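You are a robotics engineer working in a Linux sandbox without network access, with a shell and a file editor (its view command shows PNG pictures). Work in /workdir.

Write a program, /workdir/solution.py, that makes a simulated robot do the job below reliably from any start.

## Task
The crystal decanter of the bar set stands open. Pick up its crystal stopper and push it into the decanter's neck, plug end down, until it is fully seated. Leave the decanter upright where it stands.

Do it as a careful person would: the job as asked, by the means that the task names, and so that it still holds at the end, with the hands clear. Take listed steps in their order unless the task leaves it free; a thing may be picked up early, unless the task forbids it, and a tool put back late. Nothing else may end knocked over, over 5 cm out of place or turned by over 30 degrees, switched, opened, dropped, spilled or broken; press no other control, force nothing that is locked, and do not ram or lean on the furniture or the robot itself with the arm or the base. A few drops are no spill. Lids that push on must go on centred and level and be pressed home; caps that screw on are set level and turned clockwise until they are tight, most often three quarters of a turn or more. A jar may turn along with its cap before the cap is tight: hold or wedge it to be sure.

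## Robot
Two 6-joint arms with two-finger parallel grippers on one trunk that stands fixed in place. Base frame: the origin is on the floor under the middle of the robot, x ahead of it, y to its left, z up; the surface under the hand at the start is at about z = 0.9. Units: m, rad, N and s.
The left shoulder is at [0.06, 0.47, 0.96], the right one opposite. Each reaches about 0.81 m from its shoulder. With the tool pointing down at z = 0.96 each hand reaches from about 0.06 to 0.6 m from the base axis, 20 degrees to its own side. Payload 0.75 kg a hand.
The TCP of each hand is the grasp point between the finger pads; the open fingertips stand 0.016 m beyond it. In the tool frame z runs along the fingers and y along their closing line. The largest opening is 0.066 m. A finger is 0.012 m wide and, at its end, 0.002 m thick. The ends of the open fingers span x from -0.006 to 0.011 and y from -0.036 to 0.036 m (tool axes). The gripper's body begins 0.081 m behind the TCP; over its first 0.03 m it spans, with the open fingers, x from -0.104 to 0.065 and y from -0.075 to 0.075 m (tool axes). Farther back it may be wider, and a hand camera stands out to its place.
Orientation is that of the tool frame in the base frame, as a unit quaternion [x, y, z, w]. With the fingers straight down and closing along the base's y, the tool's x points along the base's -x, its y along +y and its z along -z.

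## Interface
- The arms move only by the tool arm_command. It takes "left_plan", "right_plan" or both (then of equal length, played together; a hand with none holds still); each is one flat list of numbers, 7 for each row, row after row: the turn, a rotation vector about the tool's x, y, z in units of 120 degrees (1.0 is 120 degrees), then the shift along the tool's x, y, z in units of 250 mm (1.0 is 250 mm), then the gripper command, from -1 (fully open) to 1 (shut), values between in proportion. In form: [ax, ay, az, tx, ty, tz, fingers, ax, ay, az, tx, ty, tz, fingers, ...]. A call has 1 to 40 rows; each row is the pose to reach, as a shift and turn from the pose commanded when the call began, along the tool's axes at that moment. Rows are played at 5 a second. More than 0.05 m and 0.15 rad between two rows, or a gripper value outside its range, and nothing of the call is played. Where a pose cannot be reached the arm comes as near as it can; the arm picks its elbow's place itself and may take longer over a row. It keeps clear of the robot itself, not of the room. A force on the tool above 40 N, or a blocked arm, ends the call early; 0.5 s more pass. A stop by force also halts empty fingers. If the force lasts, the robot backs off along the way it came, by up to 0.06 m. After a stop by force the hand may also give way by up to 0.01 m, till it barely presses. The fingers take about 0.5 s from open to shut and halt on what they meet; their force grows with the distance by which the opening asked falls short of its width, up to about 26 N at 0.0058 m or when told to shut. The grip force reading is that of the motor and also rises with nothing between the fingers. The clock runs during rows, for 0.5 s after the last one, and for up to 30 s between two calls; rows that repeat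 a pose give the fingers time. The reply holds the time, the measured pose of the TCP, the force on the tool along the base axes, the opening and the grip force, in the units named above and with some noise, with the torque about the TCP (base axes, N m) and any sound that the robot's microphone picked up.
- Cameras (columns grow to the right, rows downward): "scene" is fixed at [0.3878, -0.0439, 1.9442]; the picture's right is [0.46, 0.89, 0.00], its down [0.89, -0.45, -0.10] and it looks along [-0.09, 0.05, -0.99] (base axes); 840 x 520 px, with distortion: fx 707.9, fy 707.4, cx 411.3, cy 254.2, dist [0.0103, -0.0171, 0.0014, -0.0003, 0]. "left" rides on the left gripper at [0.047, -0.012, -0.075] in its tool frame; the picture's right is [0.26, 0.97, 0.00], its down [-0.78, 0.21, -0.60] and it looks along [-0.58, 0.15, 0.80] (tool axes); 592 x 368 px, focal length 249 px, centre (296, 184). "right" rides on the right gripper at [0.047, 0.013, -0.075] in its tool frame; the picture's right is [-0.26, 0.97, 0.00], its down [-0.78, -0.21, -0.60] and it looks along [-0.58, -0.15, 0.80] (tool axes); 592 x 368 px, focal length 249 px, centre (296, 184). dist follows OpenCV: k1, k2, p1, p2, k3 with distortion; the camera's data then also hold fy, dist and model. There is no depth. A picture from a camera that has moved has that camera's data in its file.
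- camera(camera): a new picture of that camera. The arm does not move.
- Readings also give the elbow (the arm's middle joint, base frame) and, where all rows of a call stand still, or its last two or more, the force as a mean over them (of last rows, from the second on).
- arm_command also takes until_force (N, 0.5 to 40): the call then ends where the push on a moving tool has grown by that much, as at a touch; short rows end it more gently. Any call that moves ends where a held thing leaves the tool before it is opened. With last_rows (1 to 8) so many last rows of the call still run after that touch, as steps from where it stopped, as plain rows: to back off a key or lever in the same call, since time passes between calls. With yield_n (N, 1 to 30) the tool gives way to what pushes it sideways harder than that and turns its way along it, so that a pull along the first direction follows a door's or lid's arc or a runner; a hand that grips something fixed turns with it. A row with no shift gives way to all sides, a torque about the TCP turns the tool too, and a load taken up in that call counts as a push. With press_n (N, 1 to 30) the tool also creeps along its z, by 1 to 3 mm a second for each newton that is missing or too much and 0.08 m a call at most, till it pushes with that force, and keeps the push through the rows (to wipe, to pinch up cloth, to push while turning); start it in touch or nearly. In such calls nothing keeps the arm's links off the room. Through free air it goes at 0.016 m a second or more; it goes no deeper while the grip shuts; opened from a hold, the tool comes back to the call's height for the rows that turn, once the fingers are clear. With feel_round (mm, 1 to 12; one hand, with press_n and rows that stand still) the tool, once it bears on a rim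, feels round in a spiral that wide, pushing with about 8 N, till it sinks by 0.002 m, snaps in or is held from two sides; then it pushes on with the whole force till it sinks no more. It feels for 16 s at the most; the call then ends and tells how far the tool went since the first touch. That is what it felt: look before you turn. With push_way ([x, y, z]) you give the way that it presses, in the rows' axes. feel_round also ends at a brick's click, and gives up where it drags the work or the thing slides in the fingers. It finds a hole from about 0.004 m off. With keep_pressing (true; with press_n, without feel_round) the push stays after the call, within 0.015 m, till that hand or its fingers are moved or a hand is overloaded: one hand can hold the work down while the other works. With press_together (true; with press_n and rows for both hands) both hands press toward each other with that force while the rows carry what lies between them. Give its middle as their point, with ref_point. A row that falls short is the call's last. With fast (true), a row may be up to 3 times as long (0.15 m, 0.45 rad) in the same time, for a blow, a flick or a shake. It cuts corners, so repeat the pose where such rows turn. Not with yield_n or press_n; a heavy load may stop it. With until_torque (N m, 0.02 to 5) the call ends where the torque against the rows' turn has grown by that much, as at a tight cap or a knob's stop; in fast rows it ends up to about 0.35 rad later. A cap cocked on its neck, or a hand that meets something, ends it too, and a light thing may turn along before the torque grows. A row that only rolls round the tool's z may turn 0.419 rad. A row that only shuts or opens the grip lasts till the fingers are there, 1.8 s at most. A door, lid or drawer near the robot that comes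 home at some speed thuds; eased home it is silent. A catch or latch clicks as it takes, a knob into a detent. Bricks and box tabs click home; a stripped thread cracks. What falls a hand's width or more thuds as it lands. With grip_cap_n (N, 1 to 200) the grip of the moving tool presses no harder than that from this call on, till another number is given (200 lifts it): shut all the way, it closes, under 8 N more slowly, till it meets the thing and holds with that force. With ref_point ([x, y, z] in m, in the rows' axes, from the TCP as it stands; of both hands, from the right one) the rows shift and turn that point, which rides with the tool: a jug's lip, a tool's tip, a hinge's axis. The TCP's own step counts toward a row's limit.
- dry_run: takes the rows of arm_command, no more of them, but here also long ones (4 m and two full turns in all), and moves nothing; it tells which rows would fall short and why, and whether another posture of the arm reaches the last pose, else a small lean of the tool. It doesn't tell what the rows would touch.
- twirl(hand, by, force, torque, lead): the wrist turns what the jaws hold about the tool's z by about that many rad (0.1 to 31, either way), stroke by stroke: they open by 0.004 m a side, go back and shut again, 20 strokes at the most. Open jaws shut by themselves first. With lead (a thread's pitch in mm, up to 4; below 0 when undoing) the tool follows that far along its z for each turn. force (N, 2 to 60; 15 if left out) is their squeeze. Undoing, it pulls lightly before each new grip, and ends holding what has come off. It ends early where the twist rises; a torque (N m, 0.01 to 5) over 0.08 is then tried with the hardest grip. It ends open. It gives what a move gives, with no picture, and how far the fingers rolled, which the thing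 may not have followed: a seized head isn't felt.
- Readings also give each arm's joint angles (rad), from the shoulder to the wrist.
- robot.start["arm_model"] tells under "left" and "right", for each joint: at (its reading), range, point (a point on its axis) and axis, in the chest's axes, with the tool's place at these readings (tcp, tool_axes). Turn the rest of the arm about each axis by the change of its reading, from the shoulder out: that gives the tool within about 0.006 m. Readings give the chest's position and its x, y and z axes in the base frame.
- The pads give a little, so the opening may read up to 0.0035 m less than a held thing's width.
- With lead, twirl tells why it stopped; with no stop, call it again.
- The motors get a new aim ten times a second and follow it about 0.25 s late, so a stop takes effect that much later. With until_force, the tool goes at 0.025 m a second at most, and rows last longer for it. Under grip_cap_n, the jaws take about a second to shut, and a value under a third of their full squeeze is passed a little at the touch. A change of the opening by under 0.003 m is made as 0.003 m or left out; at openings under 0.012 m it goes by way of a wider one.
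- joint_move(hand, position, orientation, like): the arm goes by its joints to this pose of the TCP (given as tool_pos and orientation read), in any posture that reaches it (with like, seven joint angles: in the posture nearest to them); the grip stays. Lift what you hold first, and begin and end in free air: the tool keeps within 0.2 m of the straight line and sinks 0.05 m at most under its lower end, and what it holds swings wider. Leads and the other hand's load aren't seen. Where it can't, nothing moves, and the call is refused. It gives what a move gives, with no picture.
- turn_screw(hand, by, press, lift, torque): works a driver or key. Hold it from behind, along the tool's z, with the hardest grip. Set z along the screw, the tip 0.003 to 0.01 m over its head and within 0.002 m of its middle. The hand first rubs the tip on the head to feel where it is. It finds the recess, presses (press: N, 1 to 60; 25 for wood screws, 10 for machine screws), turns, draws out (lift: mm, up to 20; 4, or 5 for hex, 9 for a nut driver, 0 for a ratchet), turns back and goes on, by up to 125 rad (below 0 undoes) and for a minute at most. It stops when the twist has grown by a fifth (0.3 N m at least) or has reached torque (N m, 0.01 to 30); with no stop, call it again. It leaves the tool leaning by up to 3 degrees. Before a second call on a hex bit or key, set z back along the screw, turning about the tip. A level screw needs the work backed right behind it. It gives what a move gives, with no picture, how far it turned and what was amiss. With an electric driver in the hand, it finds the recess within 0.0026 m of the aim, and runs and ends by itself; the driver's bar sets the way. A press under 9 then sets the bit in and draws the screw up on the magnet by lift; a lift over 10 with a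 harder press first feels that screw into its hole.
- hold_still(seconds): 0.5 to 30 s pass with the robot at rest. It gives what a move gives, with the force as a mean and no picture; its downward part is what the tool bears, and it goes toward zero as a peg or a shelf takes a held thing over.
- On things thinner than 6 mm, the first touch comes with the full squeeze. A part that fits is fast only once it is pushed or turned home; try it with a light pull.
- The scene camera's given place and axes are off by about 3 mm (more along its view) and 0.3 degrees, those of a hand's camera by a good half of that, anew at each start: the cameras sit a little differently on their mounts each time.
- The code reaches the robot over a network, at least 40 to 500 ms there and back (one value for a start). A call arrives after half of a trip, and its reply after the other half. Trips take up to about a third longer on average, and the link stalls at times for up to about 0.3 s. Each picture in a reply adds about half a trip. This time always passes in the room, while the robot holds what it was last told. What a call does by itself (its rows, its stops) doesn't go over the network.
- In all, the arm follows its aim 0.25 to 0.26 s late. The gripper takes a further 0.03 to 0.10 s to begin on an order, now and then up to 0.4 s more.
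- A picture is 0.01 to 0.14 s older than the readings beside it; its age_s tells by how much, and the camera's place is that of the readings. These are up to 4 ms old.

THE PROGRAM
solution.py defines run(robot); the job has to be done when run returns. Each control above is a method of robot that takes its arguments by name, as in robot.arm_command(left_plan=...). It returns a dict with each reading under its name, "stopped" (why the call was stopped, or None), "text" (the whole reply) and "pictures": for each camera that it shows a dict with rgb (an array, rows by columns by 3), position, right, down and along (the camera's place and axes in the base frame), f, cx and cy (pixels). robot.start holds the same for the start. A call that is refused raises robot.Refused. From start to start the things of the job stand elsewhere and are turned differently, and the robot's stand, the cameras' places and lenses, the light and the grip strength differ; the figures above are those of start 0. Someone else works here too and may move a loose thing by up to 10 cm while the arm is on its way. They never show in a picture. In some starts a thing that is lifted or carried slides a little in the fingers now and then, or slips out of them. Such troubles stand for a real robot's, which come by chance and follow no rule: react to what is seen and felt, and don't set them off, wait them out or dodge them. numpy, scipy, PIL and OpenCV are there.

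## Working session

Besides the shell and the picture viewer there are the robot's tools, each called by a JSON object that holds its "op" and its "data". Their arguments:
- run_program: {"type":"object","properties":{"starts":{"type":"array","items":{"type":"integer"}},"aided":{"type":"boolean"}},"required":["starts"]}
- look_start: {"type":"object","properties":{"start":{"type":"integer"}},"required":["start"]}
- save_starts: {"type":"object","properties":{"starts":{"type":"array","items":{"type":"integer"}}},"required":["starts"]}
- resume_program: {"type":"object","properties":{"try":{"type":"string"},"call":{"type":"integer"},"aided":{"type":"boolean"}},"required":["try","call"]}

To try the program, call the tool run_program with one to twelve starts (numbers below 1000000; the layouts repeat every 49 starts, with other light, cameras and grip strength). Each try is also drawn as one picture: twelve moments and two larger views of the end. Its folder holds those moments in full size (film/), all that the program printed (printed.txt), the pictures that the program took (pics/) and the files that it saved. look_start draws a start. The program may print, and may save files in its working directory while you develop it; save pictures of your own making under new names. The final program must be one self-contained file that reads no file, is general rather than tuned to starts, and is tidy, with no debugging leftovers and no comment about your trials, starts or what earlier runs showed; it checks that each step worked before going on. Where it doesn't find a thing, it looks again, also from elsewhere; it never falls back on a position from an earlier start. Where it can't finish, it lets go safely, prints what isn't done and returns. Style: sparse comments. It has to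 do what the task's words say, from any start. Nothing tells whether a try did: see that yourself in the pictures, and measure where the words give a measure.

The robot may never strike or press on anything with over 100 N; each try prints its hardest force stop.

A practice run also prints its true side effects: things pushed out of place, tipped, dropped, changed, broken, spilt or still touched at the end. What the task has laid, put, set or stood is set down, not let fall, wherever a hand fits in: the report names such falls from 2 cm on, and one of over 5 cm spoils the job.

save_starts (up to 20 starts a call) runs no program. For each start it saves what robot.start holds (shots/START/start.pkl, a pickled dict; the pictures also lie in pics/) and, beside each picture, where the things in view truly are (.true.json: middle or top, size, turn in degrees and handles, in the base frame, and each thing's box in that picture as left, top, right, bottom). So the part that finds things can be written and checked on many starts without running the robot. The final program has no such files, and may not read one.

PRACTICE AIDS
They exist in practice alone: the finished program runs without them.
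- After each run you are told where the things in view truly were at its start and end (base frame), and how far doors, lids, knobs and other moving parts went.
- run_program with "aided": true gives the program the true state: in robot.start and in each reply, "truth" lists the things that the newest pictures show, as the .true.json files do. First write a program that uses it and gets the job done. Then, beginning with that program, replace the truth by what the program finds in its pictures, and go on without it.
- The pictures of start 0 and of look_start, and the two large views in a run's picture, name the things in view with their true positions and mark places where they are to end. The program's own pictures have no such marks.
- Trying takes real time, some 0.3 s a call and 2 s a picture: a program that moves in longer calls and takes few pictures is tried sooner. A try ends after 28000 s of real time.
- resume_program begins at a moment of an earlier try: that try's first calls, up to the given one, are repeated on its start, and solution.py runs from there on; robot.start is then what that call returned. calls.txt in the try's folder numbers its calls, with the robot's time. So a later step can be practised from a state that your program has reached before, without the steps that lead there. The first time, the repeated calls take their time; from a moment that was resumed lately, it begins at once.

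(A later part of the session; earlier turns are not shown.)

```bash
cd /workdir && cat src/f_job.py
```

```text
# ---------------------------------------------------------------- the job

SWEEP = [(0.42, 0.1), (0.42, -0.1), (0.5, 0.25), (0.35, -0.22), (0.55, 0.0), (0.3, 0.2), (0.45, 0.4), (0.45, -0.35)]
ENTERED = 0.006
PROBES = np.array([0, 0, 0, 2, -2, 4, -4, 6, -6]) * MM
MOST_STEPS, MOST_TROUBLES, MOST_SEARCHES = 90, 20, 5
JOINT_SPEEDS = np.array([0.35, 0.35, 0.45, 0.7, 0.7, 0.7])


class Job:
    def __init__(self, robot):
        self.link, self.room = Link(robot), Room()
        self.hands = [Hand(self.link, name) for name in ("left", "right")]
        self.first_scene = self.open_scene = self.scene = self.plan = None
        self.sure_of_decanter, self.near_mouth, self.vain_searches = False, False, 0

    @property
    def holder(self):
        return next((hand for hand in self.hands if hand.held is not None), None)

    def travel(self, hand, goal):
        for other in self.hands:
            if other is not hand:
                self.park(other)
        self.move(hand, goal)

    def move(self, hand, goal):
        cost, route = self.room.route(hand, hand.within_reach(goal))
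        if np.isinf(cost):
            raise Trouble(f"the {hand.name} arm has no clear way")
        speeds, path = JOINT_SPEEDS * (1 if hand.held is None else 0.7), []
        for start, step in zip(route, np.diff(route, axis=0)):
            if step.any():
                path += list(start + step * eased(np.abs(step / speeds).max())[:, None])
        hand.follow(path)

    def park(self, hand):
        home = hand.arm.shoulder + (0.22, 0, 0.24)
        if norm(hand.tool[:3, 3] - home) > 0.1:
            self.move(hand, pointing(home, 0, 0))
        if hand.grip == SHUT and hand.held is None:
            hand.set_grip(OPEN)

    def inspect(self, target, nearest=0.18):
        """A hand's view of a point, from a lookout at which the hand can place itself if there is one."""
        lookouts = [item for hand in self.hands for item in self.room.lookouts(hand, target, nearest)]
        lookouts.sort(key=lambda item: item[0])
        skipped = 5 * self.vain_searches
        for count, (_, hand, tool) in enumerate((lookouts[skipped:] + lookouts[:skipped])[:16:3]):
            self.travel(hand, tool)
            view = hand.look(self.scene)
            if view.placed or hand.calibrated and count:
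                return view
        return None

    def leads(self, shape, families):
        """Points at which the shape may be, each with the view that suggests it."""
        if shape is STOPPER:
            yield from ((spot, self.scene) for spot in newcomers(self.scene, self.first_scene)[:4])
        rests = np.vstack([family[::2] for family in families[:3]])
        for view in itertools.chain([self.scene], (self.inspect(np.array([*spot, TABLE + 0.05])) for spot in SWEEP)):
            for place, score in search(shape, view, rests)[:3] if view else ():
                if score > 0.15:
                    yield middle_of(shape, place), view

    def locate(self, shape, families):
        """The shape's pose, once a hand's view bears it out."""
        tried = []
        for spot, view in self.leads(shape, families):
            fresh = sum(norm(spot - other) < 0.03 for other in tried) < (1 if view is self.scene else 2)
            if fresh and (self.vain_searches or lookup(self.room.inland, spot) > 0):
                tried.append(spot)
                closer = self.inspect(spot)
                place, score = identify(shape, [closer, view], families, spot) if closer else (None, 0)
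                if score > 0.18 and (shape is DECANTER or score > self.room.proof_needed(place)):
                    return place
        self.vain_searches += 1
        raise Trouble(f"the {'stopper' if shape is STOPPER else 'decanter'} can't be found")

    def on_decanter(self):
        """The stopper's pose if it is in the decanter's neck or on its lip."""
        room, scene = self.room, self.link.view("scene")
        seat = scene.silhouette(STOPPER, shifted(room.decanter, UP * (LIP - SEAT_DEPTH)))
        if not self.link.snapped and changes(scene, self.open_scene)[seat].sum() < 0.1 * seat.sum():
            return None
        view = self.inspect(room.decanter[:3, 3] + UP * (LIP + 0.015), nearest=0.1)
        if view is None:
            return None
        fits, depths = [], [(SEAT_DEPTH, 2)] if self.link.snapped else [(SEAT_DEPTH + 0.005, 2), (0.01, 2), (0, 4)]
        for (depth, spread), yaw in itertools.product(depths, range(0, 90, 15)):
            place = pose(room.decanter[:3, 3] + UP * (LIP - depth)) @ turned(UP, yaw * DEG)
            place, score = room.fit_stopper(view, place, freedoms(spread, spread, 3, spread, spread, 5))
            fits.append((place, score * glassiness(STOPPER, view, place)))
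        place, score = ranked(fits)[0]
        return place if score > (0.13 if self.link.snapped else 0.22) else None

    def survey(self):
        """Find the decanter and the stopper afresh."""
        room = self.room
        for hand in self.hands:
            self.park(hand)
        self.scene = self.link.view("scene")
        self.first_scene = self.first_scene or self.scene
        room.decanter, room.stopper, self.sure_of_decanter = None, None, False
        room.decanter = self.locate(DECANTER, [UPRIGHT])
        if self.open_scene and (self.near_mouth or self.vain_searches):
            room.stopper = self.on_decanter()
        if room.stopper is None:
            room.stopper, self.open_scene = self.locate(STOPPER, RESTS), self.scene
        room.chart(self.scene)
        self.sure_of_decanter = True

    def doubt_decanter(self, reason):
        self.sure_of_decanter = False
        raise Trouble(reason)

    def watch(self):
        """Notice if someone has moved the decanter, and roughly where to."""
        room, scene = self.room, self.link.view("scene")
        if uncovered(DECANTER, room.decanter, scene, self.scene) > 0.1:
            fits = search(DECANTER, scene, UPRIGHT[::2], room.decanter[:2, 3], (0.12, 0.12))
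            room.decanter = ranked(fits + [(room.decanter, 0.15)])[0][0]
            self.doubt_decanter("the decanter has been moved")

    def pick(self, hand, grasp):
        room = self.room
        firsts = np.array([backed(room.stopper @ grasp, back) for back in (0.15, 0.12, 0.09, APPROACH)])
        self.travel(hand, firsts[np.isfinite(room.strain(hand, firsts)).argmax()])
        self.watch()
        room.failed_grasps.append(room.stopper @ grasp)
        across = np.diag([0.3, 1.2, 0.3]) @ (room.stopper @ grasp)[:3, :3].T
        for back, spread, reference in ((APPROACH, 5, self.scene), (0.03, 3, self.scene), (0, 1.5, None)):
            view = hand.look(reference)
            freedom = freedoms(spread, spread, 0 if view.placed else spread, yaw=spread)
            place, score = room.fit_stopper(view, room.stopper, freedom)
            if score < 0.22:
                self.near_mouth = False
                raise Trouble("the stopper is not where it was")
            room.stopper = place
            hand.settle(backed(place @ grasp, back), across, tries=3 if back else 1)
        hand.set_grip(SHUT)
        if not HEAD_WIDTH - 0.005 < hand.width < HEAD_WIDTH + 0.003:
            raise Trouble("the fingers did not close on the stopper's head")
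        room.failed_grasps.pop()
        place, room.stopper, self.link.snapped, self.vain_searches = room.stopper, None, False, 0
        hand.held, self.near_mouth = inv(hand.tool) @ place, place[2, 3] > TABLE + LIP / 2
        if self.near_mouth:
            hand.rise(0.06)
            hand.look()
            return
        before = middle_of(STOPPER, hand.held)
        hand.line(shifted(hand.tool, UP * 0.04))
        hand.look()
        if norm(middle_of(STOPPER, hand.held) - before) > 0.012:
            hand.secure = False
            self.lower(hand, grounded(hand.load))
            raise Trouble("the stopper slid in the fingers")

    def nudge(self, hand, first, last):
        """Push a stopper that no hand can grasp to a better place."""
        self.travel(hand, shifted(first, UP * 0.2))
        hand.look(self.scene)
        hand.set_grip(SHUT)
        hand.line(shifted(first, UP * 0.04))
        hand.line(first, 0.03)
        self.room.stopper = None
        hand.line(last, 0.025, touching=True)
        hand.line(between(hand.tool, first, 0.1), touching=True)
        hand.rise(0.2)

    def release(self, hand):
        hand.set_grip(OPEN)
        hand.rise(0.045)
        hand.line(backed(hand.tool, 0.03))

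    def lower(self, hand, stand):
        """Let the stopper down till the table bears it, and let go."""
        for depth in (0.008, 0.02, 0.03):
            hand.line(shifted(stand, -UP * depth) @ inv(hand.held), 0.02, touching=True)
            if hand.load[2, 3] - stand[2, 3] > 0.005 - depth:
                break
        hand.relax()
        self.release(hand)

    def set_down(self, hand, stand):
        self.travel(hand, shifted(stand, UP * 0.06) @ inv(hand.held))
        hand.look(self.scene)
        hand.line(shifted(stand, UP * 0.012) @ inv(hand.held))
        self.lower(hand, stand)
        self.room.stopper = stand if hand.secure and lean_of(stand) < 5 * DEG else None

    def insert(self, hand):
        """Bring the plug over the mouth and lower it gently into the neck."""
        room, views = self.room, []
        mouth = room.insertion(hand, hand.held)[1]

        def aim(rise, offset=0.0):
            onward = -hand.tool[:3, 0] * (1, 1, 0)
            place = room.decanter[:3, 3] + UP * (LIP + rise) + onward / norm(onward) * offset
            return pose(place, mouth[:3, :3]) @ inv(hand.held)

        def line_up(rise, offset=0.0):
            views.append(hand.look())
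            if not hand.secure:
                raise Trouble("the stopper sits askew in the fingers")
            if len(views) <= 3:
                room.decanter = fit_shape(DECANTER, views, room.decanter, freedoms(2, 2, 2))[0]
            place, score = fit_shape(DECANTER, views[-1:], room.decanter, freedoms(2, 2))
            if score > 0.2:
                room.decanter = place
            hand.settle(aim(rise, offset), np.diag([1, 1, 0.3]), tries=3)

        self.travel(hand, room.sighting(hand, aim(OVERHEAD)))
        self.watch()
        views.append(hand.look(self.scene))
        room.decanter, score = fit_shape(DECANTER, views, room.decanter, freedoms(4, 4, 0 if views[0].placed else 3))
        if score < 0.18:
            self.doubt_decanter("the decanter is not where it was")
        cost, mouth = room.insertion(hand, hand.held)
        if not (hand.secure and np.isfinite(cost)):
            raise Trouble("the stopper has turned in the fingers")
        self.near_mouth = True
        self.move(hand, aim(OVERHEAD))
        line_up(HOVER)
        for offset in PROBES:
            line_up(CLOSE, offset)
            for _ in range(2):
                hand.line(aim(-0.012, offset), 0.015, touching=True)
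                if room.depth(hand.load) >= ENTERED:
                    return
            # The plug rests on the lip, whose height tells how far off the lip is along the line of sight.
            sight = room.decanter[:3, 3] + UP * LIP - views[-1].pose[:3, 3]
            higher = np.clip(hand.load[2, 3] + 0.0007 - room.decanter[2, 3] - LIP, -0.003, 0.006)
            room.decanter = shifted(room.decanter, sight * higher / sight[2])
            hand.line(aim(HOVER), 0.03)
        self.doubt_decanter("the plug did not find the mouth")

    def press(self, hand):
        """Push the plug home till it snaps, let go, and look at it."""
        room = self.room
        hand.line(shifted(hand.tool, UP * min(room.depth(hand.load) - SEAT_DEPTH - 0.004, -0.004)), 0.02, touching=True)
        gliding = min(hand.push, 13)
        for force in (13, 18, 22):
            hand.bear_down(gliding + force)
            if self.link.snapped or room.depth(hand.load) > SEAT_DEPTH + 0.007:
                break
        # A plug that has shot past its seat snaps into it on the way back.
        deepest = hand.tool
        for height in np.arange(0.003, 0.016, 0.003):
            if not self.link.snapped:
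                hand.line(shifted(deepest, UP * height), 0.01, touching=True)
                hand.relax()
        if not self.link.snapped:
            self.doubt_decanter("the plug did not snap home")
        self.release(hand)
        room.stopper = self.on_decanter()

    def withdraw(self):
        """After a failed step, lift the hands off whatever they are near."""
        self.room.stopper = None
        for hand in self.hands:
            if hand.held is not None:
                hand.relax()
            elif hand.grip == SHUT and hand.width > 0.01:
                hand.set_grip(OPEN)
            if hand.tool[2, 3] < TABLE + LIP + 0.09:
                hand.rise(0.06)

    def finish(self):
        if self.holder:
            self.set_down(self.holder, self.plan.refuge(self.holder))
        for hand in self.hands:
            self.park(hand)

    def step(self):
        """Do what is due next; True once the stopper is seated."""
        room, hand = self.room, self.holder
        if self.sure_of_decanter:
            self.watch()
        if hand is None:
            if room.stopper is None or not self.sure_of_decanter:
                self.survey()
            if self.link.snapped and room.depth(room.stopper) > SEAT_DEPTH / 2:
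                return True
            self.plan = Plan(room, self.hands)
            if grasp := self.plan.grasp(room.stopper):
                self.pick(*grasp)
            elif push := self.plan.shove():
                self.nudge(*push)
            else:
                self.vain_searches += 1
                raise Trouble("no hand can get at the stopper")
        elif not (self.sure_of_decanter and hand.secure):
            self.set_down(hand, self.plan.refuge(hand))
        elif (stand := self.plan.stand(hand)) is not None:
            self.set_down(hand, stand)
        else:
            self.insert(hand)
            self.press(hand)
        return False


def attempt(action, tries=1):
    """The action's result, or None if it ran into trouble each time."""
    for _ in range(tries):
        try:
            return action()
        except Trouble as trouble:
            print(f"Trouble: {trouble}.")
    return None


def run(robot):
    job = Job(robot)
    seated, troubles = False, 0
    for _ in range(MOST_STEPS):
        seated = attempt(job.step)
        if seated is None:
            troubles += 1
            attempt(job.withdraw, tries=2)
        if seated or troubles == MOST_TROUBLES or job.vain_searches == MOST_SEARCHES:
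            break
    attempt(job.finish, tries=3)
    print("The stopper is seated." if seated else "Not done: the stopper is not seated in the decanter.")
```

```bash
cd /workdir && cat src/a_geom.py src/b_vision.py
```

```text
"""Put the crystal stopper into the decanter and press it home."""
import copy
import itertools
import re
from collections import namedtuple
from functools import cached_property

import cv2
import numpy as np
from scipy.optimize import least_squares
from scipy.spatial.transform import Rotation

TABLE = 0.9
WORK_CENTRE, WORK_REACH = (0.44, 0.02), (0.28, 0.52)
CELL = 0.005
GRID = np.dstack([*np.mgrid[0.1:0.9:CELL, -0.6:0.6:CELL], np.full((160, 240), TABLE)])
MID_TABLE = GRID[40:90, 60:180].reshape(-1, 3)
AHEAD, LEFT, UP = np.eye(3)
MM = 0.001
DEG = np.pi / 180


class Trouble(Exception):
    """A step did not work out."""


# ---------------------------------------------------------------- geometry

def rot(vector):
    return cv2.Rodrigues(np.asarray(vector, float))[0]


def rotvec(matrix):
    return Rotation.from_matrix(matrix[:3, :3]).as_rotvec()


def about(axis, angles):
    angles, cross = np.asarray(angles)[..., None, None], np.cross(np.eye(3), axis)
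    return np.eye(3) + np.sin(angles) * cross + (1 - np.cos(angles)) * (cross @ cross)


def pose(place=(0, 0, 0), axes=np.eye(3)):
    matrix = np.zeros(np.broadcast_shapes(np.shape(place)[:-1], axes.shape[:-2]) + (4, 4))
    matrix[..., :3, :3], matrix[..., :3, 3], matrix[..., 3, 3] = axes, place, 1
    return matrix


def inv(matrix):
    return pose(-matrix[:3, :3].T @ matrix[:3, 3], matrix[:3, :3].T)


def apply(matrix, points):
    return np.asarray(points) @ matrix[:3, :3].T + matrix[:3, 3]


def turned(axis, angles):
    return pose(axes=about(axis, angles))


def shifted(matrix, by):
    return pose(by) @ matrix


def twist(step, centre):
    """The motion that turns by step[3:] about centre and shifts by step[:3]."""
    turn = rot(step[3:])
    return pose(centre - turn @ centre + step[:3], turn)


def backed(tool, by):
    return tool @ pose(-UP * by)


def lean_of(matrix):
    return np.arccos(np.clip(matrix[..., 2, 2], -1, 1))


def norm(vectors):
    return np.linalg.norm(vectors, axis=-1)


def combinations(*ranges):
    return np.array(list(itertools.product(*ranges))).T


def circle(z, radius):
    angles = np.arange(24) * np.pi / 12
    return np.c_[radius * np.cos(angles), radius * np.sin(angles), np.full(24, z)] * MM


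def square(z, half, chamfer):
    corner = np.array([[half, half - chamfer, z], [half - chamfer, half, z]]) * MM
    return np.vstack([corner @ rot(UP * k * np.pi / 2).T for k in range(4)])


# Convex parts, with the origin in the middle of the foot.
STOPPER = [
    np.vstack([circle(0, 12.5), circle(1.8, 13.3), circle(24, 13.8)]),
    np.vstack([circle(24, 13.8), circle(31.5, 18.3)]),
    np.vstack([square(31.5, 20.3, 2), square(41, 30.5, 4.7), square(56.3, 30.5, 4.7), square(63.5, 23.6, 3.6)]),
]
DECANTER = [
    np.vstack([square(0, 42, 4), square(3, 44, 4), square(148, 44, 4), square(150.4, 41.6, 3), circle(164, 22.7)]),
    np.vstack([circle(164, 22.7), circle(170.7, 18.1)]),
    np.vstack([circle(170.7, 18.1), circle(177, 18.1)]),
    np.vstack([circle(177, 18.1), circle(182.2, 27.3), circle(187.2, 28.3), circle(189, 23.8)]),
]
HEAD = 0.0487
HEAD_WIDTH = 0.061
LIP = 0.189
SEAT_DEPTH = 0.0218
QUARTERS = turned(UP, np.arange(4) * np.pi / 2)
# The outline of an open finger as the hand's camera sees it, in the tool frame.
FINGER = np.array([[11.6, 54.3, -10], [8.5, 33.6, 17.5], [-2.4, 33.5, 18.6], [-18.4, 37.7, -30]]) * MM


def grounded(stopper):
    return shifted(stopper, UP * (TABLE - apply(stopper, np.vstack(STOPPER))[:, 2].min()))


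def resting(lean, step, span=360, roll=0):
    """Poses on the table with this lean, every step degrees of yaw, the middle of the head over the origin."""
    place = grounded(turned(LEFT, lean * DEG) @ turned(UP, roll * DEG) @ pose(-UP * HEAD))
    return turned(UP, np.arange(0, span, step) * DEG) @ place


UPRIGHT = resting(0, 7.5, 90)
# Upright; on its top; on the plug and an edge of the head; on a side of the head; on the plug and a corner.
RESTS = [UPRIGHT, resting(180, 7.5, 90), resting(66.3, 7.5), resting(90, 7.5), resting(56, 7.5, roll=45)]


# ---------------------------------------------------------------- vision

Hull = namedtuple("Hull", "starts ends lengths outward offsets")


def sample(image, pixels, outside=cv2.BORDER_REPLICATE):
    pixels = pixels.astype(np.float32)
    return cv2.remap(image, pixels[..., 0], pixels[..., 1], cv2.INTER_LINEAR, borderMode=outside)


def blur(image, sigma):
    return cv2.GaussianBlur(image, (0, 0), sigma)


class View:
    """A picture free of distortion, and the pose of its camera."""

    def __init__(self, picture):
        self.rgb = np.ascontiguousarray(picture["rgb"])
        self.focal = np.array([picture["f"], picture.get("fy", picture["f"])])
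        self.centre = np.array([picture["cx"], picture["cy"]]) - 0.5
        if np.any(picture.get("dist", 0)):
            lens = np.diag([*self.focal, 1.0])
            lens[:2, 2] = self.centre
            maps = cv2.initUndistortRectifyMap(lens, np.asarray(picture["dist"], float), None, lens,
                                               self.rgb.shape[1::-1], cv2.CV_32FC1)
            self.rgb = cv2.remap(self.rgb, *maps, cv2.INTER_CUBIC, borderMode=cv2.BORDER_REPLICATE)
        axes = np.column_stack([picture["right"], picture["down"], picture["along"]])
        self.pose, self.placed = pose(picture["position"], Rotation.from_matrix(axes).as_matrix()), False
        self.clear = np.zeros(self.rgb.shape[:2], np.float32)
        self.clear[3:-3, 3:-3] = 1

    def project(self, points):
        local = (np.asarray(points) - self.pose[:3, 3]) @ self.pose[:3, :3]
        return local[..., :2] / np.maximum(local[..., 2:], MM) * self.focal + self.centre

    def shows(self, pixels):
        return sample(self.clear, np.atleast_2d(pixels)[None], cv2.BORDER_CONSTANT)[0] > 0.5

    def cover(self, mask, shape, place):
        """Blank the shape's silhouette, with a small margin, in a mask of this view."""
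        for part in shape:
            hull = cv2.convexHull(self.project(apply(place, part)).clip(-5000, 5000).astype(np.int32))
            cv2.fillConvexPoly(mask, hull, 0)
            cv2.polylines(mask, [hull], True, 0, 7)
        return mask

    def silhouette(self, shape, place):
        return self.cover(np.ones_like(self.clear), shape, place) == 0

    def without(self, shape, place):
        view = copy.copy(self)
        view.clear = self.cover(self.clear.copy(), shape, place)
        return view

    @cached_property
    def tones(self):
        """Brightness and two colour contrasts, on a log scale."""
        red, green, blue = cv2.split(np.log(self.rgb.astype(np.float32) + 12))
        return blur(cv2.merge([(red + green + blue) / 3, 2.5 * (red - blue), 2.5 * green - 1.25 * (red + blue)]), 0.6)

    @cached_property
    def borders(self):
        return border_maps(self)

    @cached_property
    def busy(self):
        grey = self.tones[..., 0]
        return (cv2.morphologyEx(grey, cv2.MORPH_GRADIENT, np.ones((3, 3))) > 0.2).astype(np.float32)

    @cached_property
    def wood_tone(self):
        """The table's usual tones under this camera's colour cast."""
        pixels = self.project(MID_TABLE)
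        tones = sample(self.tones, pixels[None])[0]
        brown = self.shows(pixels) & (tones[:, 1] > 0.3)
        return np.median(tones[brown] if brown.any() else tones, axis=0)

    @cached_property
    def wood(self):
        shade, warmth, tint = cv2.split(blur(self.tones, 1) - self.wood_tone)
        alike = (shade > -1.2) & (shade < 0.8) & (warmth > -1.15) & (np.abs(tint) < 0.35)
        return cv2.erode(alike * self.clear, np.ones((5, 5)))


def contrast(first, second):
    step = np.sqrt(np.square(first - second).sum(-1))
    return step / (step + 0.35)


def border_evidence(inner, outer, farther, farthest):
    """High at an edge that has calm ground outside it."""
    return contrast(inner, outer) - 0.5 * contrast(outer, farther) - 0.2 * contrast(farther, farthest)


def outline(shape, view, place, step=2.0):
    """Points along the silhouette, in the world, and their outward normals in the picture."""
    hulls = []
    for part in shape:
        corners = apply(place, part)
        pixels = view.project(corners)
        order = cv2.convexHull(pixels.astype(np.float32), returnPoints=False)[:, 0]
        after = np.roll(order, -1)
        sides = pixels[after] - pixels[order]
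        lengths = norm(sides) + 1e-9
        outward = sides[:, ::-1] * [1, -1] / lengths[:, None]
        hulls.append(Hull(corners[order], corners[after], lengths, outward, (pixels[order] * outward).sum(1)))
    points, normals = [], []
    for own in hulls:
        starts, ends, lengths, outward, _ = own
        run = np.r_[0, np.cumsum(lengths)]
        marks = np.arange(step / 2, run[-1], max(step, run[-1] / 600))
        side = np.searchsorted(run, marks) - 1
        along = starts[side] + (ends - starts)[side] * ((marks - run[side]) / lengths[side])[:, None]
        beside = view.project(along) + 0.7 * outward[side]
        free = np.ones(len(marks), bool)
        for other in hulls:
            if other is not own:
                free &= (beside @ other.outward.T - other.offsets).max(1) > 0
        points.append(along[free])
        normals.append(outward[side][free])
    return np.vstack(points), np.vstack(normals)


class Edges:
    """The evidence across an outline in some views, and how each degree of freedom moves that outline."""
    STEP = 0.5

    def __init__(self, trace, views, place, freedom, centre, reach):
        self.offsets = np.arange(-reach, reach + self.STEP, self.STEP)
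        line = np.arange(-reach - 1, reach + 5 + self.STEP, self.STEP)
        profiles, slopes, self.total = [], [], 0
        for view in views:
            points, normals = trace(view, place)
            self.total += len(points)
            pixels = view.project(points)
            seen = view.shows(pixels)
            if seen.sum() < 3:
                continue
            points, normals, pixels = points[seen], normals[seen], pixels[seen]
            tones = sample(view.tones, pixels[:, None] + normals[:, None] * line[:, None])
            count = len(self.offsets)
            profiles.append(border_evidence(*(tones[:, k:k + count] for k in (0, 4, 8, 12))))
            moved = points + 0.01 * (freedom[:, None, :3] + np.cross(freedom[:, None, 3:], points - centre))
            slopes.append(100 * ((view.project(moved) - pixels) * normals).sum(-1).T)
        self.profiles = np.vstack(profiles or [np.zeros((1, len(self.offsets)), np.float32)])
        self.slopes = np.vstack(slopes or [np.zeros((1, len(freedom)))])

    def scores(self, steps, slack=0):
        profiles = cv2.dilate(self.profiles, np.ones((1, 2 * slack + 1)))
        index = np.rint((steps @ self.slopes.T - self.offsets[0]) / self.STEP).astype(int)
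        return profiles[np.arange(len(profiles)), index.clip(0, len(self.offsets) - 1)].mean(-1)

    def climb(self, step, spent, widths):
        """Mean shift to the nearest peak, against a prior of which spent is used up already."""
        weights = np.maximum(self.profiles, 0) ** 2
        for width in widths:
            near = weights * np.exp(-0.5 * ((self.offsets - (self.slopes @ step)[:, None]) / width) ** 2)
            mass = near.sum(1) + 1e-9
            trust = mass / (mass + 0.1 * width) / width ** 2 * 0.15
            system = self.slopes.T * trust
            step = np.linalg.solve(system @ self.slopes + np.eye(len(step)),
                                   system @ (near @ self.offsets / mass) - spent)
        return step


def fit(trace, views, place, freedom, centre):
    """Move place by the rows of freedom (twists about centre, one sigma each) till the outline meets the edges."""
    freedom = np.asarray(freedom, float)
    spent = np.zeros(len(freedom))
    draws = np.random.default_rng(0).normal(size=(3000, len(freedom)))
    widest = np.percentile(norm(Edges(trace, views, place, freedom, centre, 1).slopes), 80)
    for spread in (1, 0.3, 0):
        reach = int(np.clip(3 * widest * spread, 6, 70))
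        edges = Edges(trace, views, twist(spent @ freedom, centre) @ place, freedom, centre, reach)
        steps = np.zeros((1, len(freedom)))
        if spread:
            tries = draws * spread
            merit = edges.scores(tries, slack=max(1, reach // 8)) - 0.004 * np.square(tries + spent).sum(1)
            steps = np.vstack([steps, tries[np.argsort(-merit)[:6]]])
        widths = np.geomspace(max(1.5, reach / 10), 0.8, 14)
        steps = np.array([edges.climb(step, spent, widths) for step in steps])
        merit = edges.scores(steps) - 0.002 * np.square(steps + spent).sum(1)
        spent = spent + steps[merit.argmax()]
    score = edges.scores(steps)[merit.argmax()] * min(1, len(edges.profiles) / np.clip(edges.total / 2, 1, 80))
    return twist(spent @ freedom, centre) @ place, float(score)


def freedoms(x=0, y=0, z=0, roll=0, pitch=0, yaw=0, axes=np.eye(3)):
    """Independent spreads in millimetres and degrees, along and about the given axes."""
    spreads = np.array([x * MM, y * MM, z * MM, roll * DEG, pitch * DEG, yaw * DEG])
    return (np.diag(spreads) @ np.kron(np.eye(2), axes.T))[spreads > 0]


def middle_of(shape, place):
    return apply(place, UP * (HEAD if shape is STOPPER else 0.55 * LIP))


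def fit_shape(shape, views, place, freedom):
    return fit(lambda view, at: outline(shape, view, at), views, place, freedom, middle_of(shape, place))


def finger_edges(view, tool):
    points, normals = [], []
    for side in (1, -1):
        chain = apply(tool, FINGER * [1, side, 1])
        for start, end, count in zip(chain, chain[1:], (30, 16, 30)):
            points.append(start + (end - start) * np.linspace(0.1, 0.9, count)[:, None])
            run = view.project(end) - view.project(start)
            normals.append(np.tile(side * run[::-1] * [-1, 1] / norm(run), (count, 1)))
    return np.vstack(points), np.vstack(normals)
```

```bash
cd /workdir && cat src/c_search.py src/d_arm.py
```

```text
def border_maps(view):
    """Evidence of a border at each pixel, for sixteen outward directions."""
    height, width = view.clear.shape
    maps = np.zeros((16, height, width), np.float32)
    for k in range(16):
        way = np.array([np.cos(k * np.pi / 8), np.sin(k * np.pi / 8)])
        layers = [cv2.warpAffine(view.tones, np.c_[np.eye(2), -way * offset], (width, height),
                                 borderMode=cv2.BORDER_REPLICATE) for offset in (-1, 1, 3, 5)]
        maps[k] = cv2.dilate(border_evidence(*layers), np.ones((3, 3))) * view.clear
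    return maps


def glassiness(shape, view, place):
    """From 0 to 1: the inside of the silhouette is full of fine edges and greyer than the table."""
    rim = view.project(outline(shape, view, place)[0])
    inside = np.vstack([rim.mean(0) + (rim - rim.mean(0)) * share for share in (0.3, 0.5, 0.7, 0.85)])
    inside = inside[view.shows(inside)][None]
    if inside.shape[1] < 20:
        return 0.0
    busy = sample(view.busy, inside).mean()
    greyer = view.wood_tone[1] - np.median(sample(view.tones, inside)[..., 1])
    return float(np.clip((busy - 0.12) / 0.25, 0, 1) * np.clip(greyer / 0.22, 0, 1))


def openness(shape, view, place):
    """The share of plain wood in the ground round the shape."""
    ring = view.project(np.vstack([circle(0, 75), circle(0, 95)]) + place[:3, 3])
    ring = ring[view.without(shape, place).shows(ring)][None]
    return float(sample(view.wood * (blur(view.busy, 2) < 0.1), ring).mean()) if ring.size else 0.0


def search(shape, view, rests, centre=WORK_CENTRE, reach=WORK_REACH, keep=8):
    """Slide the shape, in each of its resting poses, over a part of the table; the best fits come first."""
    maps, found = view.borders, []
    height, width = view.clear.shape
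    cell = 0.04
    steps = np.array(list(itertools.product((np.arange(16) - 7.5) * cell / 16, repeat=2)), np.float32)
    for x, y in itertools.product(*(mid + np.arange(cell / 2 - half, half, cell) for mid, half in zip(centre, reach))):
        middle = middle_of(shape, shifted(rests[0], (x, y, 0)))
        depth = apply(inv(view.pose), middle)[2]
        pixels = view.project(middle + np.c_[2 * steps, np.zeros(len(steps))])
        if depth < 0.08 or (sample(view.busy, pixels[None])[0] * view.shows(pixels)).mean() < 0.04:
            continue
        best = (-1, None)
        for rest in rests:
            place = shifted(rest, (x, y, 0))
            points, normals = outline(shape, view, place, step=max(2, 0.004 * view.focal[0] / depth))
            pixels = view.project(points)
            slopes = np.array([view.project(points + way * MM) - pixels for way in np.eye(3)[:2]]) / MM
            moved = (pixels.ravel() + 0.5).astype(np.float32) + steps @ slopes.reshape(2, -1).astype(np.float32)
            moved = moved.astype(np.int32)
            layer = np.rint(np.arctan2(normals[:, 1], normals[:, 0]) * 8 / np.pi).astype(np.int32) % 16
            scores = maps.take((layer * height + moved[:, 1::2].clip(0, height - 1)) * width
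                               + moved[:, ::2].clip(0, width - 1)).mean(1)
            if scores.max() > best[0]:
                best = scores.max(), shifted(place, (*steps[scores.argmax()], 0))
        found.append((best[1], best[0] * glassiness(shape, view, best[1])))
    fits = [fit_shape(shape, [view], place, freedoms(2, 2, yaw=3)) for place, _ in ranked(found)[:keep]]
    return ranked((place, score * glassiness(shape, view, place)) for place, score in fits)


def ranked(fits):
    return sorted(fits, key=lambda item: -item[1])


def identify(shape, views, families, spot):
    """The pose near a spot that the views bear out best, of those that the first view suggests."""
    def judged(place, freedom, weight=1.0):
        place, score = fit_shape(shape, views, place, freedom)
        if shape is DECANTER:
            weight = min(1.0, max(openness(shape, view, place) for view in views) / 0.7)
        return place, weight * score * glassiness(shape, views[0], place)

    fits = ranked(judged(place, freedoms(2, 2, yaw=2)) for rests in families
                  for place, _ in search(shape, views[0], rests, spot[:2], (0.04, 0.04), keep=3)[:2])
    if fits and fits[0][1] < 0.33 and shape is STOPPER:
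        fits += [judged(place, freedoms(5, 5, 5, 8, 8, 8), 0.85) for place, _ in fits[:6]]
    return ranked(fits + [(None, 0.0)])[0]


def changes(view, before):
    """Where the view differs from an earlier one of a fixed camera."""
    return norm(blur(view.tones - before.tones, 1)) > 0.2


def newcomers(view, before):
    """Points over the table where something with fine edges has turned up."""
    change, spots = blur(changes(view, before) * cv2.dilate(view.busy, np.ones((5, 5))), 10), []
    peaks = np.argwhere((change == cv2.dilate(change, np.ones((41, 41)))) & (change > 0.2))
    for row, column in sorted(peaks, key=lambda peak: -change[tuple(peak)]):
        ray = view.pose[:3, :3] @ np.r_[((column, row) - view.centre) / view.focal, 1]
        spots.append(view.pose[:3, 3] + ray * (TABLE + 0.03 - view.pose[2, 3]) / ray[2])
    return [spot for spot in spots if (np.abs(spot[:2] - WORK_CENTRE) < WORK_REACH).all()]


def uncovered(shape, place, view, before):
    """How much more of the shape's silhouette is plain wood now than before."""
    inside = view.silhouette(shape, place)
    now, then = ((np.abs(blur(each.tones, 1)[..., 1] - before.wood_tone[1]) < 0.6) & (blur(each.busy, 2) < 0.1)
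                 for each in (view, before))
    return (now & ~then)[inside].sum() / max(inside.sum(), 1)


def grain(view, ground, sigma):
    """The wood's grain as the view shows it on a grid of table points, and where it shows wood at all."""
    pixels = view.project(ground)
    rays = ground - view.pose[:3, 3]
    usable = (rays @ view.pose[:3, 2] > 0.03) & (-rays[..., 2] > 0.22 * norm(rays))
    mask = usable * (sample(view.wood, pixels, cv2.BORDER_CONSTANT) > 0.9).astype(np.float32)
    grey = sample(view.tones[..., 0].copy(), pixels) * mask
    fine, coarse = (blur(grey, s) / (blur(mask, s) + 1e-4) for s in (sigma, 6 * sigma))
    return ((fine - coarse) * mask)[::2, ::2].copy(), mask[::2, ::2]


def grain_matches(view, reference, cell, reach, half=12):
    """Pairs of table points, as the view and the reference place them, and how sharp each pair is along x and y."""
    spot = view.pose[:2, 3] + 0.15 * view.pose[:2, 2]
    axis = np.arange(-0.3, 0.3, cell / 2)
    ground = np.dstack([*np.meshgrid(spot[0] + axis, spot[1] + axis, indexing="ij"), np.full((len(axis),) * 2, TABLE)])
    (own, own_mask), (other, other_mask) = grain(view, ground, 1.6), grain(reference, ground, 1.6)
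    ground, margin, rows = ground[::2, ::2], half + reach, []
    covered = np.minimum(*(cv2.blur(mask, (2 * half + 1,) * 2) for mask in (own_mask, other_mask)))
    for i, j in itertools.product(range(margin, len(ground) - margin, int(0.016 / cell)), repeat=2):
        if covered[i, j] < 0.7:
            continue
        likeness = cv2.matchTemplate(other[i - margin:i + margin + 1, j - margin:j + margin + 1],
                                     own[i - half:i + half + 1, j - half:j + half + 1], cv2.TM_CCOEFF_NORMED)
        a, b = np.unravel_index(likeness.argmax(), likeness.shape)
        if likeness[a, b] < 0.5 or min(a, b) == 0 or max(a, b) == 2 * reach:
            continue
        before, after = likeness[[a - 1, a], [b, b - 1]], likeness[[a + 1, a], [b, b + 1]]
        bend = 2 * likeness[a, b] - before - after + 1e-6
        shift = (np.array([a, b]) - reach + (after - before) / (2 * bend)) * cell
        rows.append([*ground[i, j], *(ground[i, j, :2] + shift), *np.minimum(1, np.sqrt(bend / 0.15))])
    return np.array(rows).reshape(-1, 7)


def register(view, reference, freedom):
    """Match the table's grain with the reference view, moving the view by the rows of freedom (one sigma each).

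    Gives the amounts of these motions and their covariance, or None if too little of the grain agrees.
    """
    first, amounts = view.pose, np.zeros(len(freedom))
    eye = first[:3, 3]

    def misses(amounts, rays, pairs, scale):
        moved = twist(amounts @ freedom, eye) @ first
        turned = rays @ moved[:3, :3].T
        hits = moved[:2, 3] + turned[:, :2] * (TABLE - moved[2, 3]) / np.minimum(turned[:, 2:], -MM)
        miss = ((hits - pairs[:, 3:5]) * pairs[:, 5:]).ravel() / MM
        return np.r_[np.sign(miss) * scale * np.sqrt(np.log1p((miss / scale) ** 2)), amounts]

    levels = [(1.5 * MM, 8, (2, 0.7)), (1.5 * MM, 3, (0.5,))]
    if norm(freedom[:, 3:].ravel()) > 1.2 * DEG:
        levels.insert(0, (2.5 * MM, 20, (10, 4, 1.5)))
    for cell, reach, scales in levels:
        pairs = grain_matches(view, reference, cell, reach)
        rays = apply(inv(view.pose), pairs[:, :3])
        for scale in scales:
            result = least_squares(misses, amounts, args=(rays, pairs, scale))
            amounts = result.x
        view.pose = twist(amounts @ freedom, eye) @ first
    view.pose = first
    agreeing = (norm(result.fun[:2 * len(pairs)].reshape(-1, 2)) < 0.55).sum()
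    if agreeing < max(25, 0.55 * len(pairs)) or norm(amounts) > 6:
        return None
    return amounts, np.linalg.inv(result.jac.T @ result.jac)


# ---------------------------------------------------------------- arms

OPEN, SHUT = -1.0, 1.0
UPPER_ARM, ELBOW_OFFSET, FOREARM, WRIST_TO_TCP = 0.3, 0.0596, 0.3, 0.2
# Half the dead band that friction gives each joint, and how far gravity lets each sink (rad).
FRICTION = np.array([3.5, 14, 5, 4, 5, 5]) * 1e-3
SAG = np.array([0, 14, 6, 0, 1, 0]) * 1e-3
# Spread of the errors in the six joint readings, the arm's place and the camera's turn; their drift between looks.
ERROR_SPREAD = np.r_[np.array([0.8, 0.4, 0.4, 3, 1.5, 2]) * DEG, np.array([5, 5, 2]) * MM, [0.3 * DEG] * 3]
ERROR_DRIFT = np.r_[[0.06 * DEG] * 3, [0.12 * DEG] * 3, [0.5 * MM] * 3, [0] * 3]
# Spheres (x, y, z, radius) round an open finger, and round the gripper with its camera and the wrist.
FINGER_SPHERES = np.array([(3, 37, 10, 8), (0, 43, -10, 14), (-5, 50, -35, 20), (-8, 55, -62, 24)]) * MM
BODY_SPHERES = np.array([(x, y, -100, 30) for x in (-78, -20, 38) for y in (-50, 0, 50)]
                        + [(47, 0, -80, 30), (-115, 0, -105, 38), (0, 0, -150, 50), (0, 0, -200, 50)]) * MM
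OPEN_HAND, SHUT_HAND = (np.vstack([finger, finger * (1, -1, 1, 1), BODY_SPHERES])
                        for finger in (FINGER_SPHERES, FINGER_SPHERES - (0, 0.033, 0, 0)))


def pointing(place, heading, tilt):
    """A tool pose with a level closing line, the fingers tilted from straight down toward heading."""
    return pose(place, about(UP, heading) @ about(LEFT, np.pi - tilt))


def step_between(first, second):
    return np.r_[second[:3, 3] - first[:3, 3], rotvec(second @ inv(first))]


def between(first, second, share):
    return twist(step_between(first, second) * share, first[:3, 3]) @ first


def eased(seconds):
    count = int(5 * seconds) + 2
    shares = np.arange(1, count + 1) / count
    return shares - 0.7 * np.sin(2 * np.pi * shares) / (2 * np.pi)


class Arm:
    """Kinematics of one arm: waist, shoulder, elbow and a spherical wrist. Takes stacks of poses, too."""

    def __init__(self, start, name):
        model = start["arm_model"][name]
        self.shoulder = np.add(model["point"][1], start["chest position"])
        self.sense = np.sign(model["axis"][0][2])
        self.limits = np.delete(np.array(model["range"]), 2, axis=0)

    def chain(self, q):
        """The tool's pose and the elbow's place."""
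        q = np.moveaxis(q, -1, 0)
        upper = about(UP, self.sense * q[0]) @ about(LEFT, q[1])
        fore = upper @ about(LEFT, q[2])
        axes = fore @ about(UP, self.sense * q[3]) @ about(LEFT, q[4]) @ about(UP, self.sense * q[5])
        elbow = self.shoulder + upper @ np.array([ELBOW_OFFSET, 0, UPPER_ARM])
        return pose(elbow + FOREARM * fore[..., 2] + WRIST_TO_TCP * axes[..., 2], axes), elbow

    def forward(self, q):
        return self.chain(q)[0]

    def joints(self, tool):
        """Elbow up and wrist bent forward; a pose too far away gives the stretched arm."""
        x, y, z = np.moveaxis(tool[..., :3, 3] - WRIST_TO_TCP * tool[..., :3, 2] - self.shoulder, -1, 0)
        upper, kink = np.hypot(UPPER_ARM, ELBOW_OFFSET), np.arctan2(ELBOW_OFFSET, UPPER_ARM)
        bend = np.arccos(np.clip((x * x + y * y + z * z - upper ** 2 - FOREARM ** 2) / (2 * upper * FOREARM), -1, 1))
        lift = np.arctan2(np.hypot(x, y), z) - np.arctan2(FOREARM * np.sin(bend), upper + FOREARM * np.cos(bend))
        heading = np.arctan2(y, x)
        wrist = about(LEFT, -lift - bend) @ about(UP, -heading) @ tool[..., :3, :3]
        return np.stack([self.sense * heading, lift - kink, bend + kink,
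                         self.sense * np.arctan2(wrist[..., 1, 2], wrist[..., 0, 2]), lean_of(wrist),
                         self.sense * np.arctan2(wrist[..., 2, 1], -wrist[..., 2, 0])], -1)

    def heading(self, points):
        return np.arctan2(points[..., 1] - self.shoulder[1], points[..., 0] - self.shoulder[0])

    def ease(self, q):
        """The least margin, in rad, to the joints' stops and the singular postures, where friction reads as force."""
        stops = np.minimum(q - self.limits[:, 0], self.limits[:, 1] - q).min(-1)
        waist, shoulder, elbow, _, wrist, _ = np.moveaxis(q, -1, 0)
        outreach = np.sin(shoulder + 0.2) + np.sin(shoulder + elbow)
        return np.min([stops, 2 - np.abs(waist), 2 * outreach - 0.5, 2 * (elbow - 0.75), wrist - 0.2], axis=0)


class Link:
    """The robot's controls and its ear: the plug snaps as it goes home and pops as it comes loose."""

    def __init__(self, robot):
        self.robot, self.start, self.snapped = robot, robot.start, False

    def call(self, control, **arguments):
        try:
            reply = getattr(self.robot, control)(**arguments)
        except self.robot.Refused as refusal:
            raise Trouble(f"a call was refused ({refusal})") from refusal
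        for sound in re.findall(r"snap|click|pop", " ".join(re.findall(r"heard:.*", reply["text"]))):
            self.snapped = sound != "pop"
        return reply

    def view(self, camera):
        return View(self.call("camera", camera=camera)["pictures"][camera])


class Hand:
    """One arm with its gripper and camera. Poses are readings less the errors that the camera has shown."""

    def __init__(self, link, name):
        self.link, self.name, self.arm = link, name, Arm(link.start, name)
        self.note(link.start)
        self.grip, self.held, self.secure, self.calibrated = OPEN, None, False, False
        self.error, self.covariance = np.zeros(12), np.diag(ERROR_SPREAD ** 2)
        self.view = View(link.start["pictures"][name])
        self.mount, self.mount_known = inv(self.tool) @ self.view.pose, False
        self.command = self.leading(self.q)

    def note(self, reply):
        axes = Rotation.from_quat(reply[self.name + "_orientation"]).as_matrix()
        self.q = self.arm.joints(pose(reply[self.name + "_tool_pos"], axes))
        self.width, self.push = reply[self.name + "_width"], reply[self.name + "_wrist_force"][2]

    @property
    def tool(self):
        return self.forward(self.q)

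    @property
    def lead(self):
        """Where each joint's command lies in its dead band, from -1 to 1."""
        return (self.arm.joints(self.command) - self.q + SAG) / FRICTION

    @property
    def gripping(self):
        return self.grip == SHUT and self.width > 0.5 * HEAD_WIDTH

    @property
    def load(self):
        return self.tool @ self.held

    def leading(self, q, lead=0):
        return self.arm.forward(q - SAG + FRICTION * lead)

    def forward(self, q):
        return shifted(self.arm.forward(q + self.error[:6]), self.error[6:9])

    def joints(self, tool):
        return self.arm.joints(shifted(tool, -self.error[6:9])) - self.error[:6]

    def camera(self, error):
        return shifted(self.arm.forward(self.q + error[:6]), error[6:9]) @ pose(axes=rot(error[9:])) @ self.mount

    def spheres(self, q, shape=OPEN_HAND):
        """Centres and radii of spheres round the hand and the forearm at these joint angles."""
        tool, elbow = self.arm.chain(q + self.error[:6])
        hand = shape[:, :3] @ np.swapaxes(tool[..., :3, :3], -1, -2) + tool[..., None, :3, 3]
        wrist = hand[..., -1:, :]
        forearm = wrist + (elbow[..., None, :] - wrist) * np.array([[0.2], [0.4], [0.6]])
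        return np.concatenate([hand, forearm], -2) + self.error[6:9], np.r_[shape[:, 3], [0.045] * 3]

    def play(self, commands, **options):
        """Send command poses as rows; gives the reason for an early stop, or None."""
        for first in range(0, len(commands), 40):
            rows = []
            for command in commands[first:first + 40]:
                step = inv(self.command) @ command
                rows += [*(rotvec(step) / (120 * DEG)), *(step[:3, 3] / 0.25), self.grip]
            reply = self.link.call("arm_command", **{self.name + "_plan": np.array(rows).tolist()}, **options)
            self.note(reply)
            stopped = reply["stopped"] or ("out of reach" if "out of reach" in reply["text"] else None)
            self.command = self.leading(self.q) if stopped else command
            if self.held is not None and not self.gripping:
                self.held = None
                raise Trouble("the stopper slipped out of the fingers")
            if stopped:
                return stopped
        return None

    def follow(self, path, touching=False):
        """Run through joint angles, leading each joint by its sag and friction."""
        before, start, lead, commands = self.q, self.q, self.lead.clip(-1, 1), [self.command]
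        for q in path:
            lead = np.clip(lead + (q - before) / 1e-3, -1, 1)
            goal, last = self.leading(q, lead), commands[-1]
            parts = int((norm(step_between(last, goal).reshape(2, 3)) / (0.045, 0.14)).max()) + 1
            commands += [between(last, goal, (k + 1) / parts) for k in range(parts)]
            before = q
        stopped = self.play(commands[1:] + commands[-1:])
        if touching:
            return
        # The commanded pose can't be read, but in free air the arm rests within its dead band.
        lead = np.where((self.q - start) * lead > 3e-3, lead, self.lead.clip(-1, 1))
        self.command = self.leading(self.q, lead + 0.3 * (self.lead - lead).clip(-1, 1))
        if stopped or norm((self.tool - self.forward(before))[:3, 3]) > 0.05:
            raise Trouble(f"the {self.name} arm did not get there ({stopped or 'it lags behind'})")

    def line(self, tool, speed=0.05, touching=False):
        step = step_between(self.tool, tool)
        seconds = max(norm(step[:3]) / speed, norm(step[3:]) / 0.3)
        path = self.joints(np.array([between(self.tool, tool, share) for share in eased(seconds)]))
        if self.arm.ease(path[-1]) < min(-0.05, self.arm.ease(self.q)):
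            raise Trouble(f"the {self.name} arm is at the end of its reach")
        self.follow(path, touching)

    def settle(self, tool, weights, tries):
        """Creep up on a pose till the miss along the base axes, times the weights, is under a millimetre."""
        for _ in range(tries):
            miss = step_between(self.tool, tool)
            if norm(weights @ miss[:3]) < MM and norm(miss[3:]) < 0.8 * DEG:
                return
            self.line(tool, 0.04)
        if norm(weights @ step_between(self.tool, tool)[:3]) > 0.008:
            raise Trouble(f"the {self.name} arm does not settle")

    def within_reach(self, tool):
        """The pose, drawn in toward the shoulder if it lies beyond the arm's reach."""
        tools = pose((self.arm.shoulder - tool[:3, 3]) * (1, 1, 0) * np.linspace(0, 0.12, 25)[:, None]) @ tool
        return tools[self.arm.ease(self.joints(tools)).clip(None, 0).argmax()]

    def rise(self, height):
        """Go straight up, correcting the drift on the way."""
        start = self.tool
        for share in (0.2, 0.5, 1):
            self.line(self.within_reach(shifted(start, UP * height * share)), 0.04)

    def relax(self):
        """Stop pushing, without moving."""
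        self.play([between(self.command, self.leading(self.q), share) for share in (0.25, 0.5, 0.75, 1, 1)])

    def set_grip(self, grip):
        self.grip, self.held = grip, None
        self.play([self.command] * 5)

    def bear_down(self, reading):
        """Push straight down till the force reads this much; the arm then gives way by itself."""
        rows = [shifted(self.command, -UP * depth) for depth in np.arange(0.003, 0.075, 0.003)]
        if not self.play(rows, until_force=float(np.clip(reading - self.push, 2, 40))):
            self.relax()

    def look(self, reference=None):
        """Take a picture; if it shows enough of the table, learn from it where the hand truly is."""
        view = self.link.view(self.name)
        view.pose = self.camera(self.error)
        if self.grip == OPEN and not self.mount_known:
            tool, score = fit(finger_edges, [view], self.tool, freedoms(2, 2, 2), self.tool[:3, 3])
            if score > 0.25:
                self.mount, self.mount_known = inv(tool) @ self.tool @ self.mount, True
                view.pose = self.camera(self.error)
        for side in (1, -1):
            ends = view.project(apply(self.tool, (FINGER + LEFT * (self.width / 2 - 0.034)) * (1, side, 1)))
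            ends[[0, 3]] += 8 * (ends[[0, 3]] - ends[[1, 2]])
            cv2.fillPoly(view.clear, [ends.astype(np.int32)], 0)
            cv2.polylines(view.clear, [ends.astype(np.int32)], True, 0, 9)
        if self.held is not None:
            self.check_hold(view)
        view.placed, self.view = reference is not None and self.calibrate(view, reference), view
        return view

    def would_see(self, tool, points):
        """Which points the camera would show from this tool pose, past the fingers and what they hold."""
        return self.view.shows(self.view.project(apply(self.view.pose @ inv(tool @ self.mount), points)))

    def calibrate(self, view, reference):
        """A Kalman update of the errors from the table's grain."""
        self.covariance = self.covariance + np.diag(ERROR_DRIFT ** 2)
        slopes = np.array([step_between(view.pose, self.camera(self.error + 1e-4 * way)) / 1e-4 for way in np.eye(12)])
        root = np.linalg.cholesky(self.covariance)
        match = register(view, reference, root.T @ slopes)
        if match:
            self.error, self.covariance = self.error + root @ match[0], root @ match[1] @ root.T
            view.pose, self.calibrated = self.camera(self.error), True
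        return bool(match)

    def check_hold(self, view):
        """Measure how the stopper sits in the fingers, and blank it in the view."""
        tool = self.tool

        def refit(slide, pivot, x=0, z=0):
            freedom = freedoms(slide, 1, slide, 1, pivot, 1, axes=tool[:3, :3])
            place, score = fit_shape(STOPPER, [view], tool @ pose((x * MM, 0, z * MM)) @ self.held, freedom)
            return place, score * (0.9 if x or z else 1)

        fits = [refit(2, 3), refit(5, 8)]
        if ranked(fits)[0][1] < 0.3:
            fits += [refit(4, 10, x, z) for x in (-12, 0, 12) for z in (-10, 0, 10, 20, 30)]
        place, score = ranked(fits)[0]
        self.secure = score > 0.21
        if self.secure:
            self.held = inv(tool) @ place
        view.cover(view.clear, STOPPER, tool @ self.held)
```

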